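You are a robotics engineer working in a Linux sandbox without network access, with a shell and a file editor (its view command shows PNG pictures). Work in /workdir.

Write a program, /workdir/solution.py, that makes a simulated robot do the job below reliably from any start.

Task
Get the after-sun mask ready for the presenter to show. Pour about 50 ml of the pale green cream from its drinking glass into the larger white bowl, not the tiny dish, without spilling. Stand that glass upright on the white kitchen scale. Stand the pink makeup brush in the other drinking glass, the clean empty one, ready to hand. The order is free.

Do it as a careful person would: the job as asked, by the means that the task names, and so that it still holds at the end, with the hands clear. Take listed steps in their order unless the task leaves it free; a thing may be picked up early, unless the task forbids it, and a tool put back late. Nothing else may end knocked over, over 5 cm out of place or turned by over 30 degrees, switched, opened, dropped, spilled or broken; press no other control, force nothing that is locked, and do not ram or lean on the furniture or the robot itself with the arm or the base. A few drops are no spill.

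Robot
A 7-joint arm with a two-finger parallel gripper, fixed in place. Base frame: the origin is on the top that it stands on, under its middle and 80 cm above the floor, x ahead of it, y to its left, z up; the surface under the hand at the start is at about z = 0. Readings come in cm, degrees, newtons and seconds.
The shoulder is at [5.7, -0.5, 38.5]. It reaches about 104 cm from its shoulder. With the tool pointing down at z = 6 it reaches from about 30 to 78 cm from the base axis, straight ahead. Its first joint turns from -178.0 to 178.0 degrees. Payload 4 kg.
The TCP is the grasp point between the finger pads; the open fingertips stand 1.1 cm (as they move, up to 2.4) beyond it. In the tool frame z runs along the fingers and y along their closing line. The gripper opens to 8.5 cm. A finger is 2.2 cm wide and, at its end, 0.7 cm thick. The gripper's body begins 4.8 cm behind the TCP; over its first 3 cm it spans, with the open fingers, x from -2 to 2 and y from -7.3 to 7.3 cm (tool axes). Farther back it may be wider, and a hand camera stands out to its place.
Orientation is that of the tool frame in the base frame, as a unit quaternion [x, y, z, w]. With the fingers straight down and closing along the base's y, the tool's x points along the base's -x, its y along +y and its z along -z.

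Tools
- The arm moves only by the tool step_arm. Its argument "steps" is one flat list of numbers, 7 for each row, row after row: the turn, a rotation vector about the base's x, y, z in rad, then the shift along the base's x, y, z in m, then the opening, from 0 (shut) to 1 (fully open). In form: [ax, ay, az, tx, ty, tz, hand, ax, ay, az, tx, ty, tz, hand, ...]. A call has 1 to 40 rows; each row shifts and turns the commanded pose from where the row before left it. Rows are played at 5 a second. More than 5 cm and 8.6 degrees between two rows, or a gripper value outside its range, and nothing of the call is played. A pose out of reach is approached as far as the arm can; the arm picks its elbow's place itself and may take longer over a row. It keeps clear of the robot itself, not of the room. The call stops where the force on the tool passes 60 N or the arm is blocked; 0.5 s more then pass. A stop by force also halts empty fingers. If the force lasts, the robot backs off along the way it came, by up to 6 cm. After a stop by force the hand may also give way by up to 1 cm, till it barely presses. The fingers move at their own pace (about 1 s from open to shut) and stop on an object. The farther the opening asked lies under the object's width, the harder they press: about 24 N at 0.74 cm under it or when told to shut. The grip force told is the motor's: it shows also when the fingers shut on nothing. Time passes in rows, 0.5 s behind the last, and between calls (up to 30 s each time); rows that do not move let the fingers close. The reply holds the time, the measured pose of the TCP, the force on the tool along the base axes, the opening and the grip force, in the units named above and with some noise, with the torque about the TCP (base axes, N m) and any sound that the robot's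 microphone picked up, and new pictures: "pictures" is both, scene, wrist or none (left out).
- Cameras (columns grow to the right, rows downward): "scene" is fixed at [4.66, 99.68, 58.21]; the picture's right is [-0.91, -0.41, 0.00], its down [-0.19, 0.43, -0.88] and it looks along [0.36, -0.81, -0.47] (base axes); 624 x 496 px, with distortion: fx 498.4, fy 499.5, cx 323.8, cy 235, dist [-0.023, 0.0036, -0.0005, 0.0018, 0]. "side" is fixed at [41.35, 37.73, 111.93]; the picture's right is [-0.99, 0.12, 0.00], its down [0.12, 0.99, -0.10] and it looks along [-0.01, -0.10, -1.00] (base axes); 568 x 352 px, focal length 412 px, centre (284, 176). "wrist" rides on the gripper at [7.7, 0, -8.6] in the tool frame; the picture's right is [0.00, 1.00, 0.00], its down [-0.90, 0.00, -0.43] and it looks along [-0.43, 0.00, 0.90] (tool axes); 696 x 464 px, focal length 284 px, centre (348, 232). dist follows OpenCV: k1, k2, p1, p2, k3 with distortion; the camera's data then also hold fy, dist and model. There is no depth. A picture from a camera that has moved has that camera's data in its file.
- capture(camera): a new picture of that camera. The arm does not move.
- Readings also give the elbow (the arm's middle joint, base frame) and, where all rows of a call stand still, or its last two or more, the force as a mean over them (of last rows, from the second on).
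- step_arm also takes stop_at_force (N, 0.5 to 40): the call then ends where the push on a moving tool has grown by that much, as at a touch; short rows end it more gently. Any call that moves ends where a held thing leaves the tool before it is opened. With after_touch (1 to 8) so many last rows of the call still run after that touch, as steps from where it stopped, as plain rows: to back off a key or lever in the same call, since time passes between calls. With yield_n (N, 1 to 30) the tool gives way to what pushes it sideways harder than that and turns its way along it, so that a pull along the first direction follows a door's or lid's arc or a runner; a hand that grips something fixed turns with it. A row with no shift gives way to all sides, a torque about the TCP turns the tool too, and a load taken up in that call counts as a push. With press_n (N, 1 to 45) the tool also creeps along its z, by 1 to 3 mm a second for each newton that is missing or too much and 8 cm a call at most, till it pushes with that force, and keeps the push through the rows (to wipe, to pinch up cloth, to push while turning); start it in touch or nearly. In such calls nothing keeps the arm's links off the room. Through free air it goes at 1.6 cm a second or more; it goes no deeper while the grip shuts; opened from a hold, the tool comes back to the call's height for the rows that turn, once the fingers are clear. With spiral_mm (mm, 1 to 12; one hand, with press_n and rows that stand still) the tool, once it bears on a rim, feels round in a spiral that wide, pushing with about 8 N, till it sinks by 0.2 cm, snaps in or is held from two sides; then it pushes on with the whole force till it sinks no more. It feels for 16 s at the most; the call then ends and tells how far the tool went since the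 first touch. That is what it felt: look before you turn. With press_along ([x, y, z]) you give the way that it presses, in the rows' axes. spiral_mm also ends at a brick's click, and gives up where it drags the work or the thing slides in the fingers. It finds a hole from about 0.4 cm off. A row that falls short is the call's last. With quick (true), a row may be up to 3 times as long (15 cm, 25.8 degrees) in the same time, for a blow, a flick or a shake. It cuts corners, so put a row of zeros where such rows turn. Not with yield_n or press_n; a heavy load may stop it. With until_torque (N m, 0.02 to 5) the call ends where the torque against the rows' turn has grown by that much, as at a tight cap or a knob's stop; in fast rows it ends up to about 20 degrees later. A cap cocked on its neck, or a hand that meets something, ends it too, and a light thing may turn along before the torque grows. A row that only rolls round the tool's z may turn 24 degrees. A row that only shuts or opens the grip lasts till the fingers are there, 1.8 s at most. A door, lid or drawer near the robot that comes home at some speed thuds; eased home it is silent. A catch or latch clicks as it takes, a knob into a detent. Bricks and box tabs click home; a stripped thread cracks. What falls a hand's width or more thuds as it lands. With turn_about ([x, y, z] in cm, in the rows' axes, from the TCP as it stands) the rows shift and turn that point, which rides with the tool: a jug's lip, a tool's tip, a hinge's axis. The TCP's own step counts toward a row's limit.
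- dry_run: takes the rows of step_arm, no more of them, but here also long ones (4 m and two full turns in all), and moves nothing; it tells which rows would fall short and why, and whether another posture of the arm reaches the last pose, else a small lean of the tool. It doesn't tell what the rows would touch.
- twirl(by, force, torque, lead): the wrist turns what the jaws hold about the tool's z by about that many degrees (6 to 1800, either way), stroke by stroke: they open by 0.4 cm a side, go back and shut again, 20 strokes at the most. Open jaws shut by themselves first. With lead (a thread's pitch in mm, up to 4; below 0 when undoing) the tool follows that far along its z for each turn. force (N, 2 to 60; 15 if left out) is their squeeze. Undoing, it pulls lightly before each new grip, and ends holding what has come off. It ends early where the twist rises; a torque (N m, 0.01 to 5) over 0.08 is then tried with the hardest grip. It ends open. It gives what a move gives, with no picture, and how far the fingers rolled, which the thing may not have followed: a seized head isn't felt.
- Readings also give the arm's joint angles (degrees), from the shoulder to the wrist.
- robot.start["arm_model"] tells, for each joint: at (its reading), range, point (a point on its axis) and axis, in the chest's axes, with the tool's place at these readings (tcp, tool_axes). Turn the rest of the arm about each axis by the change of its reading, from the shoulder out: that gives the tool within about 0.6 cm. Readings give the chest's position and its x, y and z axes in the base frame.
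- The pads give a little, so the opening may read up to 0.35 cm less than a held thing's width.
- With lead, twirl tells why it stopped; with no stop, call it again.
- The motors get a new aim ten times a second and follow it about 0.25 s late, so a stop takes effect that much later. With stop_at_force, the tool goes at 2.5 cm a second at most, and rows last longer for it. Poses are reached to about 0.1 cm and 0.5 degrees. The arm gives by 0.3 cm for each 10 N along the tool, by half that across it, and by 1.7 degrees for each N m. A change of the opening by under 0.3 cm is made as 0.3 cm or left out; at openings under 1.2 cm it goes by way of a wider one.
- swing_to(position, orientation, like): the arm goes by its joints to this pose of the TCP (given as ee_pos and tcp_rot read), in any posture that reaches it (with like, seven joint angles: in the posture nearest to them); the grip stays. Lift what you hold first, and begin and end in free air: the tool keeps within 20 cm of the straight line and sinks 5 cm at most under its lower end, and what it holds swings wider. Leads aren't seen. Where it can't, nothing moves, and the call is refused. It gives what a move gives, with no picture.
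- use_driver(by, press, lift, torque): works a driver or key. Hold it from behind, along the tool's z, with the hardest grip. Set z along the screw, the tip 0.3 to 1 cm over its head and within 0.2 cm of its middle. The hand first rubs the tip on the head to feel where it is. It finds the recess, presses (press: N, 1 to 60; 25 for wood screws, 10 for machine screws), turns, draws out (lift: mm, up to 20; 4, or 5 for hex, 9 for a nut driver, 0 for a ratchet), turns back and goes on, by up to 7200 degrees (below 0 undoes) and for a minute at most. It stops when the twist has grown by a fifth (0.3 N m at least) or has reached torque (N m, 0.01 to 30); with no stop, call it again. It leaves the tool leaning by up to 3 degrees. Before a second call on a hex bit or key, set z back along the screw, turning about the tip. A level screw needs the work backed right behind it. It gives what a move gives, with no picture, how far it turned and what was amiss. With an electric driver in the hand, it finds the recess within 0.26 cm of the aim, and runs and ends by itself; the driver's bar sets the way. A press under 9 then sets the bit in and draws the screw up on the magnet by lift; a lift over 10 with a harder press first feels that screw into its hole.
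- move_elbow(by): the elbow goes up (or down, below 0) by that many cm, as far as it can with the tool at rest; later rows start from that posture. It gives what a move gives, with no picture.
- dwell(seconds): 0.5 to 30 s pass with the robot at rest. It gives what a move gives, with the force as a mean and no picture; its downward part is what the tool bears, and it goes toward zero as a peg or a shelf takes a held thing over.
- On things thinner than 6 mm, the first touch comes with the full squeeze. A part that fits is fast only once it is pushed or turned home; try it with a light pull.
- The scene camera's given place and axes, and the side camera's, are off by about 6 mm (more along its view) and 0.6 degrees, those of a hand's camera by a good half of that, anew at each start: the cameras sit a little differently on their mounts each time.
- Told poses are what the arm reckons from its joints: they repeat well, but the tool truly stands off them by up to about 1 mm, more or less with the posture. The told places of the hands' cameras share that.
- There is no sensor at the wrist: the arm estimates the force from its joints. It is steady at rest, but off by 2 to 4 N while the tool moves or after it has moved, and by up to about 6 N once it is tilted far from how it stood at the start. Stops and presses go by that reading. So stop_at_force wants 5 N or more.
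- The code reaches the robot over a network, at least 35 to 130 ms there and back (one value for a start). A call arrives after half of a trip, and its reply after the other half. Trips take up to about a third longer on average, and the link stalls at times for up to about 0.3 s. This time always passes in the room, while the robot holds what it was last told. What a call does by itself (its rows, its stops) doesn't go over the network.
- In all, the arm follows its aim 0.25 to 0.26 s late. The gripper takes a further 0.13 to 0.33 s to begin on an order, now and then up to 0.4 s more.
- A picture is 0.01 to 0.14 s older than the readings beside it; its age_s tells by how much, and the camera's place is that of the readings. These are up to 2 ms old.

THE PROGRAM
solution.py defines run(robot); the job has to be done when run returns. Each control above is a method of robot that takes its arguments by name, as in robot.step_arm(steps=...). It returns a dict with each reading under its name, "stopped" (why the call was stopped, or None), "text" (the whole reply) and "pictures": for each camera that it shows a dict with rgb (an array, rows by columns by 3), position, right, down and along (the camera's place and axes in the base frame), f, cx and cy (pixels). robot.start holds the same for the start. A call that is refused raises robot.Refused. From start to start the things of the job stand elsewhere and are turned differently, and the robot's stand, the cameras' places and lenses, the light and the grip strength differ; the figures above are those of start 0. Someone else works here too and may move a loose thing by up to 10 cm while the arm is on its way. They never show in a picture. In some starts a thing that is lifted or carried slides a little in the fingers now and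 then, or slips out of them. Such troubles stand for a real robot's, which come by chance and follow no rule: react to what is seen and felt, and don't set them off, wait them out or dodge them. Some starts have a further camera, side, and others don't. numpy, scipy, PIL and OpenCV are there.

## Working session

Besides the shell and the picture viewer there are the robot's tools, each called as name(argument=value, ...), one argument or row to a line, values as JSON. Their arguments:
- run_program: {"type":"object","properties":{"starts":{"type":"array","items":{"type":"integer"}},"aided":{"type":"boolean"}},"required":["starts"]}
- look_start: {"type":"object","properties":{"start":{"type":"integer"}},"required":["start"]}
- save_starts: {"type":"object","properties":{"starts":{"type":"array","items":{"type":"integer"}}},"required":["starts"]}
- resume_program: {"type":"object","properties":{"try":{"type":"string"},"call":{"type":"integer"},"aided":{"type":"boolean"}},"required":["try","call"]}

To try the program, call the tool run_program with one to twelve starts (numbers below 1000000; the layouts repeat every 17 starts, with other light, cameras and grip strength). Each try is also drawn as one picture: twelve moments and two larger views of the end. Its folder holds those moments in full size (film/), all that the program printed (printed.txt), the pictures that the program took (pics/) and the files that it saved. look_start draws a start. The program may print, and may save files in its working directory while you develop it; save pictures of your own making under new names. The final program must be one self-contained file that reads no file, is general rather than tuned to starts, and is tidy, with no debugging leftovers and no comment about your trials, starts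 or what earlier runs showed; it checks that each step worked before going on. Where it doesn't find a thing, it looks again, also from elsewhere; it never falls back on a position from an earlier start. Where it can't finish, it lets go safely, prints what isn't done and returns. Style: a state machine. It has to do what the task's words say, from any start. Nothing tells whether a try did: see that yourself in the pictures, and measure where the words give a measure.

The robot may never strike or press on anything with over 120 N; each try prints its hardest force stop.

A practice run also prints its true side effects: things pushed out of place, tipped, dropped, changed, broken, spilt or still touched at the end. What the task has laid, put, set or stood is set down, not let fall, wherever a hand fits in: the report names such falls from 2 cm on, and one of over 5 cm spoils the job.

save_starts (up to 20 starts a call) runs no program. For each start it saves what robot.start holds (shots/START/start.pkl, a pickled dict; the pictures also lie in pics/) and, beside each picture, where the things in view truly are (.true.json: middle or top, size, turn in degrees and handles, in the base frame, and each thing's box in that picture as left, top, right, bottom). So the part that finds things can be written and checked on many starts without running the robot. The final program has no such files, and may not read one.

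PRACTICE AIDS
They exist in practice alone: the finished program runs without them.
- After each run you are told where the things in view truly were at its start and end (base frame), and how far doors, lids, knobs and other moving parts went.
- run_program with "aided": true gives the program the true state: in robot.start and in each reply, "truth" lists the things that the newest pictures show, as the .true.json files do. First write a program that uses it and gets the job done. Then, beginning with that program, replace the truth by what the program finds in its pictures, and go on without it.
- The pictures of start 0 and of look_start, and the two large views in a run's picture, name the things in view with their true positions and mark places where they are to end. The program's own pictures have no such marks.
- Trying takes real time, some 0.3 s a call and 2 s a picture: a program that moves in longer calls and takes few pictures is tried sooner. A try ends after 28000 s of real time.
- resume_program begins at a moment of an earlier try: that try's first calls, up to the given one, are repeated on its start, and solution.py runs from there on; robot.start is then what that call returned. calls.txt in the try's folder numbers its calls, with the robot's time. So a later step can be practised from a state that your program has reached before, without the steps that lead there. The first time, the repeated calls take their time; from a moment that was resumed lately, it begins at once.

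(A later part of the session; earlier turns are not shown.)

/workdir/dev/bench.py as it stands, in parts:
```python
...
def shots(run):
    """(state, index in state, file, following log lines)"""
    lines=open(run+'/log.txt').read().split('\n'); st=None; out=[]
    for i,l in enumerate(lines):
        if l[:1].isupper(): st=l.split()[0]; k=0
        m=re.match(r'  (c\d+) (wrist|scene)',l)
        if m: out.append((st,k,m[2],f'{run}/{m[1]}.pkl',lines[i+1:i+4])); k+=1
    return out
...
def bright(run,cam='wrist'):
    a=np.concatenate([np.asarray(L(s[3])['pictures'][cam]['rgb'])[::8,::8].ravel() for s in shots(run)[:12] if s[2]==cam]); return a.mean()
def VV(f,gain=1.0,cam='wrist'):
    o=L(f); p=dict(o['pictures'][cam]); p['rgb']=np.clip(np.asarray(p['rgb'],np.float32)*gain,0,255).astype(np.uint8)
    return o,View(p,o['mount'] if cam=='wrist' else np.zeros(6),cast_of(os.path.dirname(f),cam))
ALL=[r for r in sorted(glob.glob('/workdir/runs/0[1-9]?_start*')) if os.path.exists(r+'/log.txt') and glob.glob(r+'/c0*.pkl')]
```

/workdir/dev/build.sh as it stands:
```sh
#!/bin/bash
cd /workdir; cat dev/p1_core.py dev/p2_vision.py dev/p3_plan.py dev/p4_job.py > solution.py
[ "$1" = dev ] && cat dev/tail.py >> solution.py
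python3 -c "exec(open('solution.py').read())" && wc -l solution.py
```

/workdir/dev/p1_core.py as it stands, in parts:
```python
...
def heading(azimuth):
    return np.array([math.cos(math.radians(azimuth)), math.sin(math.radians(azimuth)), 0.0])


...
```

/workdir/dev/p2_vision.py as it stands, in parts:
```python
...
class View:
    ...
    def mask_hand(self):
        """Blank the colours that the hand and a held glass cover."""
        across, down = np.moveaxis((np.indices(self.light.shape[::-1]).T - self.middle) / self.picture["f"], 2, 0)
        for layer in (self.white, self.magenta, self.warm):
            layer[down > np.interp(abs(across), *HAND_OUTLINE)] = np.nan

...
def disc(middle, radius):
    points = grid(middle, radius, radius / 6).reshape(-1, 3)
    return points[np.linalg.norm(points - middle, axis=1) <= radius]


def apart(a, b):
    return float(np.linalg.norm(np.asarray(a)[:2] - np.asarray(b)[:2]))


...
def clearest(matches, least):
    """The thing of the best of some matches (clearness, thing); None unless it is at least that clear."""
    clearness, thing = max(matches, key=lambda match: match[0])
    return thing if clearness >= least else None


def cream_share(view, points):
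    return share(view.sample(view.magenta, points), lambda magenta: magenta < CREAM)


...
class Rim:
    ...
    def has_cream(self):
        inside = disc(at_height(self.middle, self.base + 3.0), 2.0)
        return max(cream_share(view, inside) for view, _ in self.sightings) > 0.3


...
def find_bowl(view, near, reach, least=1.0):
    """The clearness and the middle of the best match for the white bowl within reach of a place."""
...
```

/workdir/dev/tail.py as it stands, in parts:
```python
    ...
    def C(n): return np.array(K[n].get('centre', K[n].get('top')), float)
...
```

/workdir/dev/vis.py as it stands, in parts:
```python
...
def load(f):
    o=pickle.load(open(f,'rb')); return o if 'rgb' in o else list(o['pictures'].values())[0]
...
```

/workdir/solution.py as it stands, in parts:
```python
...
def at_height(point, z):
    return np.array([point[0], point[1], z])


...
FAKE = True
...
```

```bash
cd /workdir; cat dev/p4_job.py; cat dev/tail.py
```

```text
# ---------------------------------------------------------------- measuring out

GRAMS_WANTED, GRAMS_SLACK = 50, 10  # a millilitre of the cream weighs about a gram
LEAST_POUR = 15                     # grams: stiff cream doesn't start to flow for less
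MOST_TILTS = 6
# The weight that the glass keeps after a tilt, as (grams, tilts): for cream that runs, and for cream that is stiff.
RUNNY_POUR = [300, 305, 310, 325, 342], [85.0, 82.0, 80.0, 76.0, 72.0]
STIFF_POUR = [281, 287, 292, 300, 311, 318], [STEEPEST_TILT, 117.0, 113.0, 106.5, 100.0, 97.5]


class Dose:
    """Keeps account of the weighings and the tilts, and tells how far to tip the glass next."""

    def __init__(self):
        self.weights, self.tilts = [], []
        self.is_weighed = False

    @property
    def poured(self):
        return self.weights[0] - self.weights[-1] if self.weights else 0

    @property
    def is_due(self):
        """Whether a further pour would come closer to the amount wanted, going by a weighing that still holds."""
        return self.is_weighed and self.poured < GRAMS_WANTED - LEAST_POUR / 2 and len(self.tilts) < MOST_TILTS

    @property
    def runny_grams(self):
        """What to pour if the cream runs. The last of it clings, so a low glass takes two halves."""
        is_enough = self.weights[0] - RUNNY_POUR[0][0] > GRAMS_WANTED - 4
        return GRAMS_WANTED if is_enough else GRAMS_WANTED / 2

    @property
    def runny_tilt(self):
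        return np.interp(self.weights[0] - self.runny_grams, *RUNNY_POUR)

    @property
    def stiff_tilt(self):
        tilt = np.interp(min(self.weights[0] - GRAMS_WANTED, self.weights[-1] - LEAST_POUR), *STIFF_POUR)
        return min(max(tilt, self.tilts[-1] + 4.0), STEEPEST_TILT)


# ---------------------------------------------------------------- the job

TRAVEL_HEIGHT = 29.0
TOUCH, BUMP = 9.0, 14.0     # newtons at which a move stops: for an intended touch, and for an unintended one
MOST_VISITS = 14            # to any one state
# Views over the table: the camera's distance and bearing from the arm's axis, and the hand's turn from that.
LOOKOUTS = [camera_pose(at_height(SHOULDER + distance * heading(direction), 48.0), direction + swing)
            for distance, direction, swing in ((66, 52, -70), (48, 40, 0), (52, 26, 70), (64, 20, 0),
                                               (44, 70, -40), (66, 45, 20), (50, -10, 0), (50, -45, 0))]

State = enum.Enum("State", "SURVEY FIND_GLASS TAKE_GLASS FIND_BOWL POUR STAND_GLASS WEIGH "
                           "FIND_BRUSH TAKE_BRUSH FIND_TUMBLER STAND_BRUSH INSPECT GIVE_UP END")

# Each state is a method of Job that returns the next one. After trouble, the same state follows, or this one:
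AFTER_TROUBLE = {State.TAKE_GLASS: State.FIND_GLASS, State.TAKE_BRUSH: State.FIND_BRUSH,
                 State.STAND_BRUSH: State.FIND_TUMBLER, State.GIVE_UP: State.END}


class Job:
    def __init__(self, robot):
        self.arm, self.eye, self.dose = Arm(robot), Eye(robot), Dose()
        self.glass = self.tumbler = self.bowl = self.scale = self.brush = None
        self.clutter = []
        self.scene_error = None     # where the fixed camera sees the scale, less where it is
        self.held = self.taken_at = None
        self.open_width = FULL_OPENING
        self.tumbler_stays = False
        self.glass_stands = self.brush_stands = False

    def run(self):
        state, visits = State.SURVEY, collections.Counter()
        while state is not State.END:
            visits[state] += 1
            if visits[state] > MOST_VISITS:
                state = State.GIVE_UP
            try:
                state = getattr(self, state.name.lower())()
            except (Trouble, self.arm.robot.Refused) as trouble:
                print(f"{state.name}: {trouble}")
                self.recover()
                state = AFTER_TROUBLE.get(state, state)
        self.report()

    def report(self):
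        print(f"The scale read {self.dose.weights} g, so {self.dose.poured} ml are poured.")
        for step, done in (("pouring about 50 ml", abs(self.dose.poured - GRAMS_WANTED) <= GRAMS_SLACK),
                           ("standing the glass on the scale", self.glass_stands),
                           ("standing the brush in the clean glass", self.brush_stands)):
            if not done:
                print(f"Not done: {step}.")

    # ------------------------------------------------------------ moves

    def go(self, *poses, **options):
        if not self.arm.move(*poses, **options):
            raise Trouble(self.arm.stopped or "the arm fell short")

    def travel(self, pose, bend=None):
        """Go to a pose by way of the free air above the table. Returns whether it was reached."""
        start, end = (shifted(stop, max(0.0, TRAVEL_HEIGHT - stop[0][2]) * UP) for stop in (self.arm.pose, pose))
        bend = bend or min((1, -1), key=lambda bend: strain([pose], bend))
        if not self.arm.is_at(start):
            self.arm.move(start)
        ways = [lambda: self.arm.swing(end, bend), lambda: self.arm.can_reach([end]) and self.arm.move(end),
                lambda: self.arm.swing(end, -bend)]
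        if self.held is not None:
            ways[:2] = ways[1::-1]
        return any(way() for way in ways) and (self.arm.is_at(pose) or self.arm.move(pose))

    def reach(self, pose, bend):
        if not self.travel(pose, bend):
            raise Trouble(self.arm.stopped or "the arm found no way")

    def open_to(self, width):
        self.open_width = width
        self.arm.set_opening(width)

    def let_go(self):
        """Open the fingers and draw them back."""
        self.held = None
        self.arm.set_opening(self.open_width)
        self.arm.move(backed(self.arm.pose, APPROACH), step=1.0)

    def holds(self, thing):
        return thing.WIDTHS[0] < self.arm.width < thing.WIDTHS[1]

    def recover(self):
        self.arm.wait(1.0)
        if self.held is None or not self.holds(self.held):
            self.let_go()
        if self.glass is not None:
            self.glass = Rim(self.glass.middle)

    def room(self, without=None):
        posts = [(*rim.middle[:2], GLASS_RADIUS, rim.base + GLASS_HEIGHT)
                 for rim in (self.glass, self.tumbler) if rim is not without]
        if self.bowl is not None:
            posts.append((*self.bowl[:2], BOWL_RADIUS, BOWL_HEIGHT))
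        return Room(posts, self.clutter)

    # ------------------------------------------------------------ looking

    def views(self, *poses):
        """New views, one after the other: from these poses, then from all over the table."""
        return (self.eye.look() for pose in (*poses, *LOOKOUTS) if self.travel(pose))

    def search(self, name, spot, *poses):
        """Look from one pose after another until spot(view) gives something."""
        for view in self.views(*poses):
            found = spot(view)
            if found is not None:
                return found
        raise Trouble(f"the {name} is not to be seen")

    def spot_rim(self, view, rim, reach=14.0):
        """One of the two glasses as it stands now: the same rim if it hasn't moved, None if it doesn't show."""
        other = self.tumbler if rim is self.glass else self.glass
        middles = [middle for base in (0.0, SCALE_HEIGHT) for middle in find_rims(view, rim.middle, base, reach)
                   if self.scale.covers(middle) == (base > 0) and apart(middle, other.middle) > 6.0]
        if not middles:
            return None
        seen = self.eye.note(view, max(middles, key=lambda middle: rim_score(view, middle)), [rim], 1.1)
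        self.eye.adjust()
        return seen

    def survey(self):
        views, bowls, scales = [], [], []
        for view in self.views():
            views.append(view)
            for middle in find_rims(view, view.position, 0.0, 40.0):
                self.eye.note(view, middle, self.eye.rims, 1.6)
            bowls.append(find_bowl(view, view.position, 40.0))
            scales.append(find_scale(view, view.position, 40.0))
            self.brush = self.brush or self.spot_brush(view)
            rims = sorted(self.eye.rims, key=lambda rim: -len(rim.sightings))
            found = [next((rim for rim in rims if rim.has_cream()), None),
                     next((rim for rim in rims if not rim.has_cream()), None),
                     clearest(bowls, 0.7), clearest(scales, 0.8)]
            if len(views) >= 3 and all(thing is not None for thing in found):
                break
        else:
            raise Trouble("the two glasses, the bowl and the scale are not all to be seen")
        self.glass, self.tumbler, self.bowl, self.scale = found
        self.eye.adjust()
        scene = self.eye.look_from_afar()
        self.clutter = find_tall_things(scene, views, self.tumbler.middle, 40.0)
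        seen = clearest([find_scale(scene, self.scale.middle, 9.0)], 0.75)
        self.scene_error = None if seen is None else seen.middle - self.scale.middle
        return State.TAKE_GLASS

    # ------------------------------------------------------------ the glass of cream

    def find_glass(self):
        self.glass = self.search("glass of cream", lambda view: self.spot_rim(view, self.glass, 30.0),
                                 pose_to_see(self.glass.middle))
        return State.TAKE_GLASS

    def take_glass(self):
        planned, glass = HeldGlass.as_planned(), self.glass
        azimuth = plan_glass_grasp(glass.middle, glass.base, self.room(without=glass))

        def grasp():
            return planned.upright(glass.middle, glass.base + GLASS_HEIGHT, azimuth)

        self.open_to(FULL_OPENING)
        self.reach(shifted(backed(grasp(), APPROACH), 14.0 * UP), -1)
        for back in (APPROACH, 4.5, 0.0):
            if self.spot_rim(self.eye.look(), glass) is not glass:
                raise Trouble("the glass isn't where it was")
            self.go(backed(grasp(), back), step=0.5, touch=BUMP)
        seen = fit_held_rim(self.eye.look(), self.arm.pose, planned)
        if seen is None or np.linalg.norm(seen[0] - planned.rim) > 1.3:
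            raise Trouble("the glass isn't between the fingers")
        self.arm.set_opening(0.0)
        if not self.holds(planned):
            raise Trouble("the fingers missed the glass")
        self.held, self.taken_at, self.glass_stands = planned, self.arm.pose, False
        self.go(planned.upright(glass.middle, CARRY_RIM_HEIGHT, azimuth), step=1.0)
        self.check_grip()
        return State.POUR if self.dose.is_due else State.STAND_GLASS

    def check_grip(self):
        """Look how the glass sits in the fingers now, and return the view past it."""
        view = self.eye.look()
        if not self.holds(self.held):
            raise Trouble("the glass has slipped out")
        seen = fit_held_rim(view, self.arm.pose, HeldGlass.as_planned())
        if seen is not None and (np.linalg.norm(seen[0] - self.held.rim) > 0.5
                                 or angle_between(seen[1], self.held.axis) > 3.0):
            self.held = HeldGlass(*seen)
        view.mask_hand()
        return view

    def carry(self, place, azimuth):
        position, rotation = self.arm.pose
        self.go(*carry_path(self.held, position + rotation @ self.held.rim,
                            azimuth_of(rotation @ self.held.frame[:, 0]), place, azimuth), step=1.6, step_angle=4.0)

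    def find_bowl(self):
        self.bowl = self.search("bowl", lambda view: clearest([find_bowl(view, view.position, 40.0)], 0.7))
        return State.TAKE_GLASS

    def check_bowl(self, view):
        if find_bowl(view, self.bowl, 0.6, least=0.25)[0] < 0.6:
            self.bowl = clearest([find_bowl(view, self.bowl, 12.0, least=0.25)], 0.75)
            raise Trouble("the bowl isn't where it was")

    def tip(self, plan, tilt, pace):
        now = angle_between(self.arm.pose[1] @ self.held.axis, UP)
        tilts = np.linspace(now, tilt, 2 + int(abs(tilt - now) / pace))[1:]
        self.go(*(self.held.pouring(*plan, tilt) for tilt in tilts), step=1.5, step_angle=pace + 1.0)

    def drain(self, plan, tilt):
        """Hold the glass at a tilt until the cream has stopped, and return the last view."""
        self.dose.tilts.append(tilt)
        self.dose.is_weighed = False
        for _ in range(2):
            held = self.held
            self.tip(plan, tilt, 1.0)
            self.arm.wait(7.0)
            view = self.check_grip()
            if self.held is held or angle_between(self.arm.pose[1] @ self.held.axis, UP) > tilt - 1.0:
                break
        return view

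    def has_run_out(self, plan):
        """Tip the glass as far as runny cream needs, and see by the pool in the bowl whether that was enough."""
        view = self.drain(plan, self.dose.runny_tilt)
        return pool_radius(view, self.bowl) > 0.47 * math.sqrt(self.dose.runny_grams)

    def pour(self):
        if self.held is None:
            return State.FIND_GLASS
        if self.bowl is None or not self.held.is_firm():
            return State.STAND_GLASS
        azimuth, side = plan_pour(self.held, self.bowl, self.room(without=self.glass))
        plan = self.bowl, azimuth, side
        self.carry(self.bowl - (GLASS_RADIUS + 0.5) * heading(azimuth + side * LIP_ANGLE), azimuth)
        try:
            for tilt in (45.0, 62.0):
                self.tip(plan, tilt, 3.0)
                self.check_bowl(self.check_grip())
            if self.dose.tilts or not self.has_run_out(plan):
                self.tip(plan, 85.0, 2.0)
                self.check_grip()
                self.drain(plan, self.dose.stiff_tilt)
        finally:
            self.tip(plan, 0.0, 2.5)
        return State.STAND_GLASS

    def check_scale(self):
        """The hand and the glass hide the scale from the wrist camera, so the fixed camera keeps an eye on it."""
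        if self.scene_error is None:
            return
        expected = self.scale.middle + self.scene_error
        seen = clearest([find_scale(self.eye.look_from_afar(), expected, 12.0)], 0.75)
        if seen is not None and apart(seen.middle, expected) > 2.5:
            self.scale = Scale(seen.middle - self.scene_error, seen.azimuth)
            raise Trouble("the scale isn't where it was")

    def set_down(self, place, base, azimuth):
        """Lower the glass until it stands, on the base or else on the table, and let it go."""
        if self.arm.move(self.held.upright(place, GLASS_HEIGHT - 1.2, azimuth), step=0.25, touch=TOUCH):
            raise Trouble("nothing took the glass over")
        position, rotation = self.arm.pose
        if not self.holds(self.held) or (position + rotation @ self.held.rim)[2] > base + GLASS_HEIGHT + 1.0:
            raise Trouble("the glass stopped above its place")
        self.glass = Rim(at_height(place, base + RIM_HEIGHT))
        self.let_go()

    def stand_glass(self):
        if self.held is None:
            return State.FIND_GLASS
        pan = self.scale.pan
        azimuth = plan_glass_grasp(pan, SCALE_HEIGHT, self.room(without=self.glass))
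        self.carry(pan, azimuth)
        self.check_grip()
        self.go(self.held.upright(pan, SCALE_HEIGHT + GLASS_HEIGHT + 2.5, azimuth), step=1.0)
        self.check_scale()
        self.check_grip()
        self.set_down(pan, SCALE_HEIGHT, azimuth)
        return State.WEIGH

    def spot_weight(self, view):
        """Bring the places of the scale and the glass up to date. Gives the grams, or 0 if it stands amiss."""
        scale = clearest([find_scale(view, self.scale.middle, 14.0)], 0.75)
        self.scale = scale or self.scale
        glass = scale and self.spot_rim(view, self.glass)
        if glass is None:
            return None
        self.glass, self.glass_stands = glass, apart(glass.middle, scale.pan) < 4.0
        return read_grams(view, scale) if self.glass_stands else 0

    def weigh(self):
        azimuth = plan_glass_grasp(self.glass.middle, self.glass.base, self.room(without=self.glass))
        poses = [camera_pose(at_height(self.scale.points([out, aside]), height) - 3.0 * heading(azimuth), azimuth)
                 for out, aside, height in ((3, 0, 27), (11, 0, 28), (7, 8, 28), (7, -6, 34), (16, 5, 30))]
        grams = self.search("glass on the scale, with its weight,", self.spot_weight, *poses)
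        if not self.glass_stands:
            return State.TAKE_GLASS
        self.dose.weights.append(grams)
        self.dose.is_weighed = True
        if self.dose.is_due:
            return State.FIND_BOWL if self.bowl is None else State.TAKE_GLASS
        return State.INSPECT if self.brush_stands else State.FIND_BRUSH

    # ------------------------------------------------------------ the brush

    @staticmethod
    def spot_brush(view):
        return clearest([find_brush(view, view.position, 40.0)], 0.5)

    def find_brush(self):
        poses = [pose_to_see(self.brush[0] + 8.0 * heading(self.brush[1]))] if self.brush else []
        self.brush = self.search("brush", self.spot_brush, *poses)
        return State.TAKE_BRUSH

    def take_brush(self):
        lean = plan_brush_grasp(*self.brush, self.room())
        grasp = brush_grasp(*self.brush, lean)
        self.open_to(BRUSH_OPENING)
        self.reach(shifted(grasp, 22.0 * UP), 1)
        for height in (8.0, 3.5, 0.0):
            seen = clearest([find_brush(self.eye.look(), grasp[0], 6.0)], 0.5)
            if (seen is None or apart(brush_grasp(*seen, lean)[0], grasp[0]) > 1.3
                    or abs(wrapped(seen[1] - self.brush[1])) > 12.0):
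                raise Trouble("the brush isn't where it was")
            self.brush, grasp = seen, brush_grasp(*seen, lean)
            self.go(shifted(grasp, height * UP), step=0.5, touch=BUMP)
        self.arm.set_opening(0.0)
        position, rotation = self.arm.pose
        planned = HeldBrush((self.brush[0] - position) @ rotation, heading(self.brush[1]) @ rotation)
        seen = fit_held_brush(self.eye.look(), self.arm.pose, planned)
        if not self.holds(planned) or seen is None or np.linalg.norm(seen[0] - planned.tip) > 3.0:
            raise Trouble("the fingers missed the brush's ferrule")
        self.held, self.taken_at = HeldBrush(*seen), self.arm.pose
        self.go(shifted(grasp, 26.0 * UP), step=1.2)
        if not self.holds(self.held):
            raise Trouble("the brush has slipped out")
        return State.STAND_BRUSH

    def check_brush(self, azimuth):
        """Look how the brush sits in the fingers now, and whether the tumbler is under it."""
        view = self.eye.look()
        if not self.holds(self.held):
            raise Trouble("the brush has slipped out")
        if not (self.tumbler_stays or rim_shows_past_hand(view, self.tumbler.middle, azimuth)):
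            raise Trouble("the clean glass doesn't show under the brush")
        seen = fit_held_brush(view, self.arm.pose, self.held)
        if seen is not None:
            self.held = HeldBrush(*seen)

    def find_tumbler(self):
        if self.held is None:
            return State.FIND_BRUSH
        azimuth, last = bearing(self.tumbler.middle), self.tumbler
        poses = [self.held.standing(at_height(last.middle, 23.0) - back * heading(azimuth)
                                    + aside * heading(azimuth + 90), azimuth, BRUSH_REST_LEAN)
                 for back, aside in ((10, 15), (10, -15), (24, 15), (24, -15))]
        self.tumbler = self.search("clean glass", lambda view: self.spot_rim(view, last, 20.0), *poses)
        self.tumbler_stays = self.tumbler is last
        return State.STAND_BRUSH

    def stand_brush(self):
        place = self.tumbler.middle
        azimuth = plan_brush_rest(self.held, place, self.room(without=self.tumbler))
        self.reach(shifted(self.held.insertion(place, azimuth)[0], 10.0 * UP), -1)
        for stage in range(3):
            if stage:
                self.check_brush(azimuth)
            pose = self.held.insertion(place, azimuth)[stage]
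            reached = self.arm.move(pose, step=0.5, touch=TOUCH)
            if not reached and (stage < 2 or np.linalg.norm(self.arm.pose[0] - pose[0]) > 1.5):
                raise Trouble("the brush met something on its way in")
        if not self.holds(self.held):
            raise Trouble("the brush has slipped out")
        self.let_go()
        return State.INSPECT

    # ------------------------------------------------------------ the end

    def spot_brush_in_tumbler(self, view):
        tumbler = self.spot_rim(view, self.tumbler)
        if tumbler is None:
            return None
        self.tumbler = tumbler
        return is_pink(view, disc(tumbler.middle, 3.4), PALE_PINK).mean() > 0.04

    def inspect(self):
        self.brush_stands = self.search("clean glass", self.spot_brush_in_tumbler, pose_to_see(self.tumbler.middle))
        if not self.brush_stands:
            return State.FIND_BRUSH
        self.glass = self.search("glass of cream", lambda view: self.spot_rim(view, self.glass),
                                 pose_to_see(self.glass.middle))
        self.glass_stands = self.glass.base > 0 and apart(self.glass.middle, self.scale.pan) < 4.5
        return State.END if self.glass_stands else State.WEIGH

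    def give_up(self):
        """Put back what the hand still holds where it was taken from, and clear the hand."""
        if self.held is not None:
            above = at_height(self.taken_at[0], TRAVEL_HEIGHT), self.taken_at[1]
            self.go(shifted(self.arm.pose, max(0.0, TRAVEL_HEIGHT - self.arm.pose[0][2]) * UP), above, step=1.6)
            self.arm.move(self.taken_at, step=0.5, touch=TOUCH)
            self.let_go()
        self.travel(LOOKOUTS[1])
        return State.END


def run(robot):
    Job(robot).run()


# ---- dev tail
import pickle, time as _time
FAKE = False
def run(robot):
    L = open('log.txt', 'w'); K = {}
    def log(*a): print(*a, file=L, flush=True)
    np.set_printoptions(precision=2, suppress=True, linewidth=200)
    class Proxy:
        start, Refused, n = robot.start, robot.Refused, 0
        def __getattr__(self, name):
            def call(**kw):
                t0 = _time.time()
                try: o = getattr(robot, name)(**kw)
                except robot.Refused as e:
                    log('  REFUSED', name, str(e)[:300]); raise
                Proxy.n += 1
                K.update({t['name']: t for t in o.get('truth', [])})
                if name == 'dry_run': log('  dry', o['text'][:200].replace('\n', ' '))
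                elif name == 'capture':
                    o2 = dict(o); o2['arm'] = {k: v for k, v in job.arm.reply.items() if k not in ('pictures', 'truth')}; o2['K'] = dict(K); o2['mount'] = job.eye.mount.copy()
                    pickle.dump(o2, open(f'c{Proxy.n:03d}.pkl', 'wb')); log(f'  c{Proxy.n:03d}', kw['camera'])
                elif o.get('stopped') or name == 'swing_to':
                    log(f'  {Proxy.n}', name, o['time'], o['ee_pos'], 'F', o['contact_force'], 'q', np.round(o['joint angles']).astype(int).tolist(), (o['stopped'] or '')[:90], f'{_time.time()-t0:.1f}s')
                return o
            return call
    job = Job(Proxy())
    def C(n): return np.array(K[n].get('centre', K[n].get('top')), float)
    def wrap(name, after=None):
        f = getattr(job, name)
        def g(*a, **k):
            if after is None: log(name.upper(), 't', job.arm.reply['time'], 'call', Proxy.n, 'w', job.arm.width)
            try: r = f(*a, **k)
            except Trouble as e:
                log('  TROUBLE', name, e); raise
            if after: log('  ' + name, after(*a, r=r))
            return r
        setattr(job, name, g)
    for s in State:
        if s is not State.END: wrap(s.name.lower())
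    def grip(r):
        p, R = job.arm.pose; h = job.held; G = 'glass of mask cream'
        t = f"rim {h.rim} tilt {angle_between(R @ h.axis, UP):.1f} w {job.arm.width}"
        return t + (f" true {K[G]['tilt']} err {p + R @ (h.rim - 4.6 * h.axis) - C(G)}" if G in K else '')
    wrap('check_grip', grip)
    wrap('drain', lambda plan, tilt, r: f"plan {plan[1] - bearing(plan[0]):.0f},{plan[2]} tilt {tilt:.1f} pool {pool_radius(r, plan[0]):.2f}")
    wrap('spot_rim', lambda v, rim, *a, r: None if r is None else f"{r.middle} n{len(r.sightings)} mount {job.eye.mount}" + (f" err {min(apart(r.middle, C(n)) for n in ('glass of mask cream', 'tumbler') if n in K):.2f}" if K else ''))
    wrap('spot_weight', lambda v, r: r)
    wrap('check_brush', lambda az, r: f"tip {job.held.tip}")
    cs = job.check_scale
    fs = globals()['find_scale']
    def fs2(view, near, reach):
        r = fs(view, near, reach)
        if 'dist' in view.picture or reach < 20: log(f'  scale {r[0]:.2f} {apart(r[1].middle, near):.1f}')
        return r
    globals()['find_scale'] = fs2
    if FAKE:
        rng = np.random.default_rng(int(abs(robot.start['ee_pos'][0] * 1000 + robot.start['joint angles'][0] * 10)))
        sv = job.survey
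        def sv2():
            r = sv()
            def off(p):
                for k in range(200):
                    d = rng.uniform(4, 9) * heading(rng.uniform(0, 360))
                    others = [C(n) for n in K if apart(C(n), p) > 4 and K[n].get('size', [0, 0, 0])[-1] > 3]
                    if all(apart(p + d, q) > 13 - k / 30 for q in others): break
                log('  FAKE', p, d); return d
            job.bowl = job.bowl + off(job.bowl)
            job.tumbler = Rim(job.tumbler.middle + off(job.tumbler.middle))
            job.scale = Scale(job.scale.middle + off(job.scale.middle), job.scale.azimuth)
            return r
        job.survey = sv2
    job.run()
    log('END', job.arm.reply['time'], job.dose.weights, 'clutter', len(job.clutter))
```

```bash
cd /workdir; cat dev/bench.py; cat dev/t_common.py; ls /tmp/t*.py; grep -l "least=0.25" /tmp/t*.py | head; cat /tmp/t10.py /tmp/t11.py
```

```text
exec(open('/workdir/dev/t_common.py').read())
import re
def shots(run):
    """(state, index in state, file, following log lines)"""
    lines=open(run+'/log.txt').read().split('\n'); st=None; out=[]
    for i,l in enumerate(lines):
        if l[:1].isupper(): st=l.split()[0]; k=0
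        m=re.match(r'  (c\d+) (wrist|scene)',l)
        if m: out.append((st,k,m[2],f'{run}/{m[1]}.pkl',lines[i+1:i+4])); k+=1
    return out
_cast={}
def cast_of(run,cam):
    if (run,cam) not in _cast:
        f=next(s[3] for s in shots(run) if s[2]==cam and (s[1]>=1 or cam=='scene')); _cast[run,cam]=colour_cast(L(f)['pictures'][cam])
    return _cast[run,cam]
def bright(run,cam='wrist'):
    a=np.concatenate([np.asarray(L(s[3])['pictures'][cam]['rgb'])[::8,::8].ravel() for s in shots(run)[:12] if s[2]==cam]); return a.mean()
def VV(f,gain=1.0,cam='wrist'):
    o=L(f); p=dict(o['pictures'][cam]); p['rgb']=np.clip(np.asarray(p['rgb'],np.float32)*gain,0,255).astype(np.uint8)
    return o,View(p,o['mount'] if cam=='wrist' else np.zeros(6),cast_of(os.path.dirname(f),cam))
ALL=[r for r in sorted(glob.glob('/workdir/runs/0[1-9]?_start*')) if os.path.exists(r+'/log.txt') and glob.glob(r+'/c0*.pkl')]
import pickle,glob,time,os,sys
for f in ('p1_core','p2_vision','p3_plan'): exec(open(f'/workdir/dev/{f}.py').read())
G='glass of mask cream'
def L(f):
    o=pickle.load(open(f,'rb')); K=dict(o.get('K',{})); K.update({t['name']:t for t in o.get('truth',[])}); o['K']=K; return o
def C(o,n): t=o['K'][n]; return np.array(t.get('centre',t.get('top')),float)
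def apose(o): return np.array(o['arm']['ee_pos'],float),Rotation.from_quat(o['arm']['tcp_rot']).as_matrix()
RUNS=sorted(glob.glob('/workdir/runs/00[67]_start*'))
np.set_printoptions(precision=2,suppress=True,linewidth=200)
def calibrated(r,verbose=False):
    eye=Eye(None); views=[]
    for k in range(3):
        v=View(L(f'{r}/s{k}.pkl')['pictures']['wrist'],eye.mount); views.append(v)
        for m in find_rims(v,np.array([52,35,0]),0,45): eye.note(v,m,eye.rims,1.6)
    eye.adjust(); g=next(x for x in eye.rims if x.has_cream()); out=[]
    for n in ('hover00','pre00_8','pre00_4.5','hover0','pre0'):
        if not os.path.exists(f'{r}/{n}.pkl'): continue
        o=L(f'{r}/{n}.pkl'); v=View(o['pictures']['wrist'],eye.mount); rs=find_rims(v,g.middle,0,12)
        if rs: g=eye.note(v,rs[0],[g],1.1); eye.adjust()
        e=g.middle-C(o,G); y=apose(o)[1][:,1]; out.append(f'{n}:{len(rs)} {e@y:.2f},{e@np.cross(y,UP):.2f}')
    if verbose: print(r[-8:],len(eye.rims),out,eye.mount)
    return eye,views
MOUNTS=pickle.load(open('/workdir/dev/mounts.pkl','rb'))
def V(f): o=L(f); return o,View(o['pictures']['wrist'],MOUNTS[os.path.dirname(f)])
/tmp/t.py
/tmp/t1.py
/tmp/t10.py
/tmp/t11.py
/tmp/t12.py
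/tmp/t13.py
/tmp/t14.py
/tmp/t15.py
/tmp/t15b.py
/tmp/t16.py
/tmp/t17.py
/tmp/t18.py
/tmp/t2.py
/tmp/t3.py
/tmp/t4.py
/tmp/t5.py
/tmp/t6.py
/tmp/t7.py
/tmp/t8.py
/tmp/t9.py
/tmp/t10.py
/tmp/t11.py
exec(open('/workdir/dev/bench.py').read())
for r in ALL[int(sys.argv[1])::2]:
    b=bright(r); S=shots(r); out=[]
    for target in (98,165):
        g=target/b; a=[]; bw=[]; rs=[]; sc=[]; n=0
        for st,k,cam,f,nx in S:
            if st=='POUR' and k<2 and len(bw)<4:
                o,v=VV(f,g); v.mask_hand(); bw.append(find_bowl(v,C(o,'mixing bowl'),0.6,least=0.25)[0])
            if cam=='wrist' and ((st=='TAKE_GLASS' and k==3) or (st=='POUR' and k in(1,2))) and len(a)<4:
                o,v=VV(f,g); p,R=apose(o); s=fit_held_rim(v,(p,R),HeldGlass.as_planned())
                a.append(9 if s is None else np.linalg.norm(p+R@(s[0]-4.47*s[1])-C(o,G)))
            if st=='TAKE_GLASS' and k<3 and len(rs)<6:
                o,v=VV(f,g); c=C(o,G); m=find_rims(v,c,c[2]-4.6,3); rs.append(rim_score(v,m[0]) if m else 0)
            if cam=='scene' and len(sc)<3:
                o,v=VV(f,1.2 if target>130 else 0.8,'scene'); s,x=find_scale(v,C(o,'kitchen scale pan'),12); sc.append(s)
        out.append(f'held {max(a):.1f} bowl {min(bw):.2f} rim {min(rs):.2f} scene {min(sc):.2f}')
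    print(r[-7:],*out,sep=' | ',flush=True)
exec(open('/workdir/dev/bench.py').read())
rng=np.random.default_rng(1)
for r in ALL[int(sys.argv[1])::2]:
    b=bright(r); S=shots(r); out=[]; err=None
    for st,k,cam,f,nx in [s for s in S if s[2]=='scene'][:4]:
        o,v=VV(f,1,'scene'); pan=C(o,'kitchen scale pan'); mid=pan+1.8*heading(135)
        s,x=find_scale(v,mid,12 if err is not None else 9)
        if err is None: err=x.middle-mid; out.append(f'survey {s:.2f} {np.linalg.norm(err):.1f}'); continue
        fake=[find_scale(v,mid+err+d*heading(rng.uniform(0,360)),1.0)[0] for d in (4,4,7,7)]
        out.append(f'{s:.2f} off {apart(x.middle,mid+err):.1f} here {find_scale(v,mid+err,1.0)[0]:.2f} fake {max(fake):.2f}')
    a=[]
    for st,k,cam,f,nx in S:
        if st=='POUR' and k<2 and len(a)<2 and not any('TROUBLE' in l for l in nx):
            o,v=VV(f,165/b); v.mask_hand(); c=C(o,'mixing bowl'); s,x=find_bowl(v,c,12,least=0.25)
            fake=[find_bowl(v,c+d*heading(h),0.6,least=0.25)[0] for d in (2.5,4,7) for h in range(0,360,45)]
            a.append(f'{find_bowl(v,c,0.6,least=0.25)[0]:.2f} best {s:.2f} {apart(x,c):.1f} fake {max(fake):.2f}')
    print(r[-7:],*out,'BOWL',*a,sep=' | ',flush=True)
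```

```bash
cd /workdir; cat > /tmp/t20.py <<'E'
exec(open('/workdir/dev/bench.py').read())
rows=[]
for r in ALL[int(sys.argv[1])::2]:
    b=bright(r); S=shots(r); n=0
    for st,k,cam,f,nx in S:
        if st=='POUR' and k<2 and n<4 and not any('TROUBLE' in l for l in nx):
            n+=1
            for target in (b,165):
                o,v=VV(f,target/b); v.mask_hand(); c=C(o,'mixing bowl'); s,x=find_bowl(v,c,12,least=0.25)
                here=find_bowl(v,c,0.6,least=0.25)[0]
                fake=[(d,find_bowl(v,c+d*heading(h),0.6,least=0.25)[0]) for d in (2.5,4,7,10) for h in range(0,360,45)]
                rows.append((r[-7:],k,target==b,here,s,apart(x,c),fake))
pickle.dump(rows,open(f'/tmp/bowl{sys.argv[1]}.pkl','wb'))
E
(python3 /tmp/t20.py 0 & python3 /tmp/t20.py 1; wait)
cat > /tmp/t21.py <<'E'
import pickle,numpy as np
R=sum((pickle.load(open(f'/tmp/bowl{i}.pkl','rb')) for i in (0,1)),[])
print(len(R))
for name,rule in (('old',lambda h,s:h>=0.6),('.45/.15',lambda h,s:h>=max(0.45,s-0.15)),('.45/.1',lambda h,s:h>=max(0.45,s-0.1)),('.5/.2',lambda h,s:h>=max(0.5,s-0.2))):
    fa=[(r[0],r[1],r[2],round(r[3],2),round(r[4],2)) for r in R if not rule(r[3],r[4])]
    miss=[(r[0],r[1],d,round(f,2),round(r[4],2)) for r in R for d,f in r[6] if rule(f,max(r[4],f))]
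    print(name,'false alarms',len(fa),fa[:8],'miss',len(miss),'of',32*len(R),miss[:8])
print(np.percentile([r[3] for r in R],[0,5,25,50]))
E
python3 /tmp/t21.py
```

```text
100
old false alarms 3 [('_start6', 0, np.False_, np.float64(0.57), np.float64(0.46)), ('start10', 0, np.False_, np.float64(0.56), np.float64(0.45)), ('start14', 0, np.False_, np.float64(0.55), np.float64(0.55))] miss 18 of 3200 [('_start9', 0, 2.5, np.float64(1.0), np.float64(1.0)), ('_start9', 1, 2.5, np.float64(1.0), np.float64(1.0)), ('_start9', 1, 2.5, np.float64(1.0), np.float64(1.0)), ('start11', 1, 2.5, np.float64(0.71), np.float64(1.0)), ('start11', 1, 2.5, np.float64(0.64), np.float64(1.0)), ('start11', 1, 2.5, np.float64(0.63), np.float64(1.0)), ('start20', 0, 2.5, np.float64(0.61), np.float64(1.0)), ('start20', 0, 2.5, np.float64(0.62), np.float64(0.81))]
.45/.15 false alarms 0 [] miss 12 of 3200 [('_start9', 0, 2.5, np.float64(1.0), np.float64(1.0)), ('_start9', 1, 2.5, np.float64(1.0), np.float64(1.0)), ('_start9', 1, 2.5, np.float64(1.0), np.float64(1.0)), ('start13', 0, 2.5, np.float64(0.48), np.float64(0.43)), ('start20', 1, 2.5, np.float64(0.89), np.float64(1.0)), ('start20', 1, 2.5, np.float64(0.85), np.float64(1.0)), ('_start3', 0, 2.5, np.float64(0.95), np.float64(1.0)), ('_start3', 1, 2.5, np.float64(1.0), np.float64(1.0))]
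.45/.1 false alarms 0 [] miss 10 of 3200 [('_start9', 0, 2.5, np.float64(1.0), np.float64(1.0)), ('_start9', 1, 2.5, np.float64(1.0), np.float64(1.0)), ('_start9', 1, 2.5, np.float64(1.0), np.float64(1.0)), ('start13', 0, 2.5, np.float64(0.48), np.float64(0.43)), ('_start3', 0, 2.5, np.float64(0.95), np.float64(1.0)), ('_start3', 1, 2.5, np.float64(1.0), np.float64(1.0)), ('_start3', 1, 2.5, np.float64(0.92), np.float64(1.0)), ('start10', 0, 4, np.float64(0.45), np.float64(0.45))]
.5/.2 false alarms 0 [] miss 10 of 3200 [('_start9', 0, 2.5, np.float64(1.0), np.float64(1.0)), ('_start9', 1, 2.5, np.float64(1.0), np.float64(1.0)), ('_start9', 1, 2.5, np.float64(1.0), np.float64(1.0)), ('start20', 0, 2.5, np.float64(0.62), np.float64(0.81)), ('start20', 1, 2.5, np.float64(0.89), np.float64(1.0)), ('start20', 1, 2.5, np.float64(0.85), np.float64(1.0)), ('_start3', 0, 2.5, np.float64(0.95), np.float64(1.0)), ('_start3', 1, 2.5, np.float64(1.0), np.float64(1.0))]
[0.54838808 0.80824006 0.95714798 1.        ]
```

```bash
cd /workdir; python3 - <<'E'
import re
p='dev/p2_vision.py'; s=open(p).read()
s=s.replace("""        inside = disc(at_height(self.middle, self.base + 3.0), 2.0)
        return max(cream_share(view, inside) for view, _ in self.sightings) > 0.3""","""        inside = disc(at_height(self.middle, self.base + 2.5), 3.3)
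        return max(cream_share(view, inside) for view, _ in self.sightings) > 0.15""")
open(p,'w').write(s)
p='dev/p4_job.py'; s=open(p).read()
s=s.replace("""        if find_bowl(view, self.bowl, 0.6, least=0.25)[0] < 0.6:
            self.bowl = clearest([find_bowl(view, self.bowl, 12.0, least=0.25)], 0.75)
            raise""","""        here, nearby = (find_bowl(view, self.bowl, reach, least=0.25) for reach in (0.6, 12.0))
        if here[0] < max(0.5, nearby[0] - 0.15):
            self.bowl = clearest([nearby], 0.75)
            raise""")
open(p,'w').write(s)
E
dev/build.sh dev; grep -n "FAKE =" solution.py
```

```text
1413 solution.py
1343:FAKE = False
```

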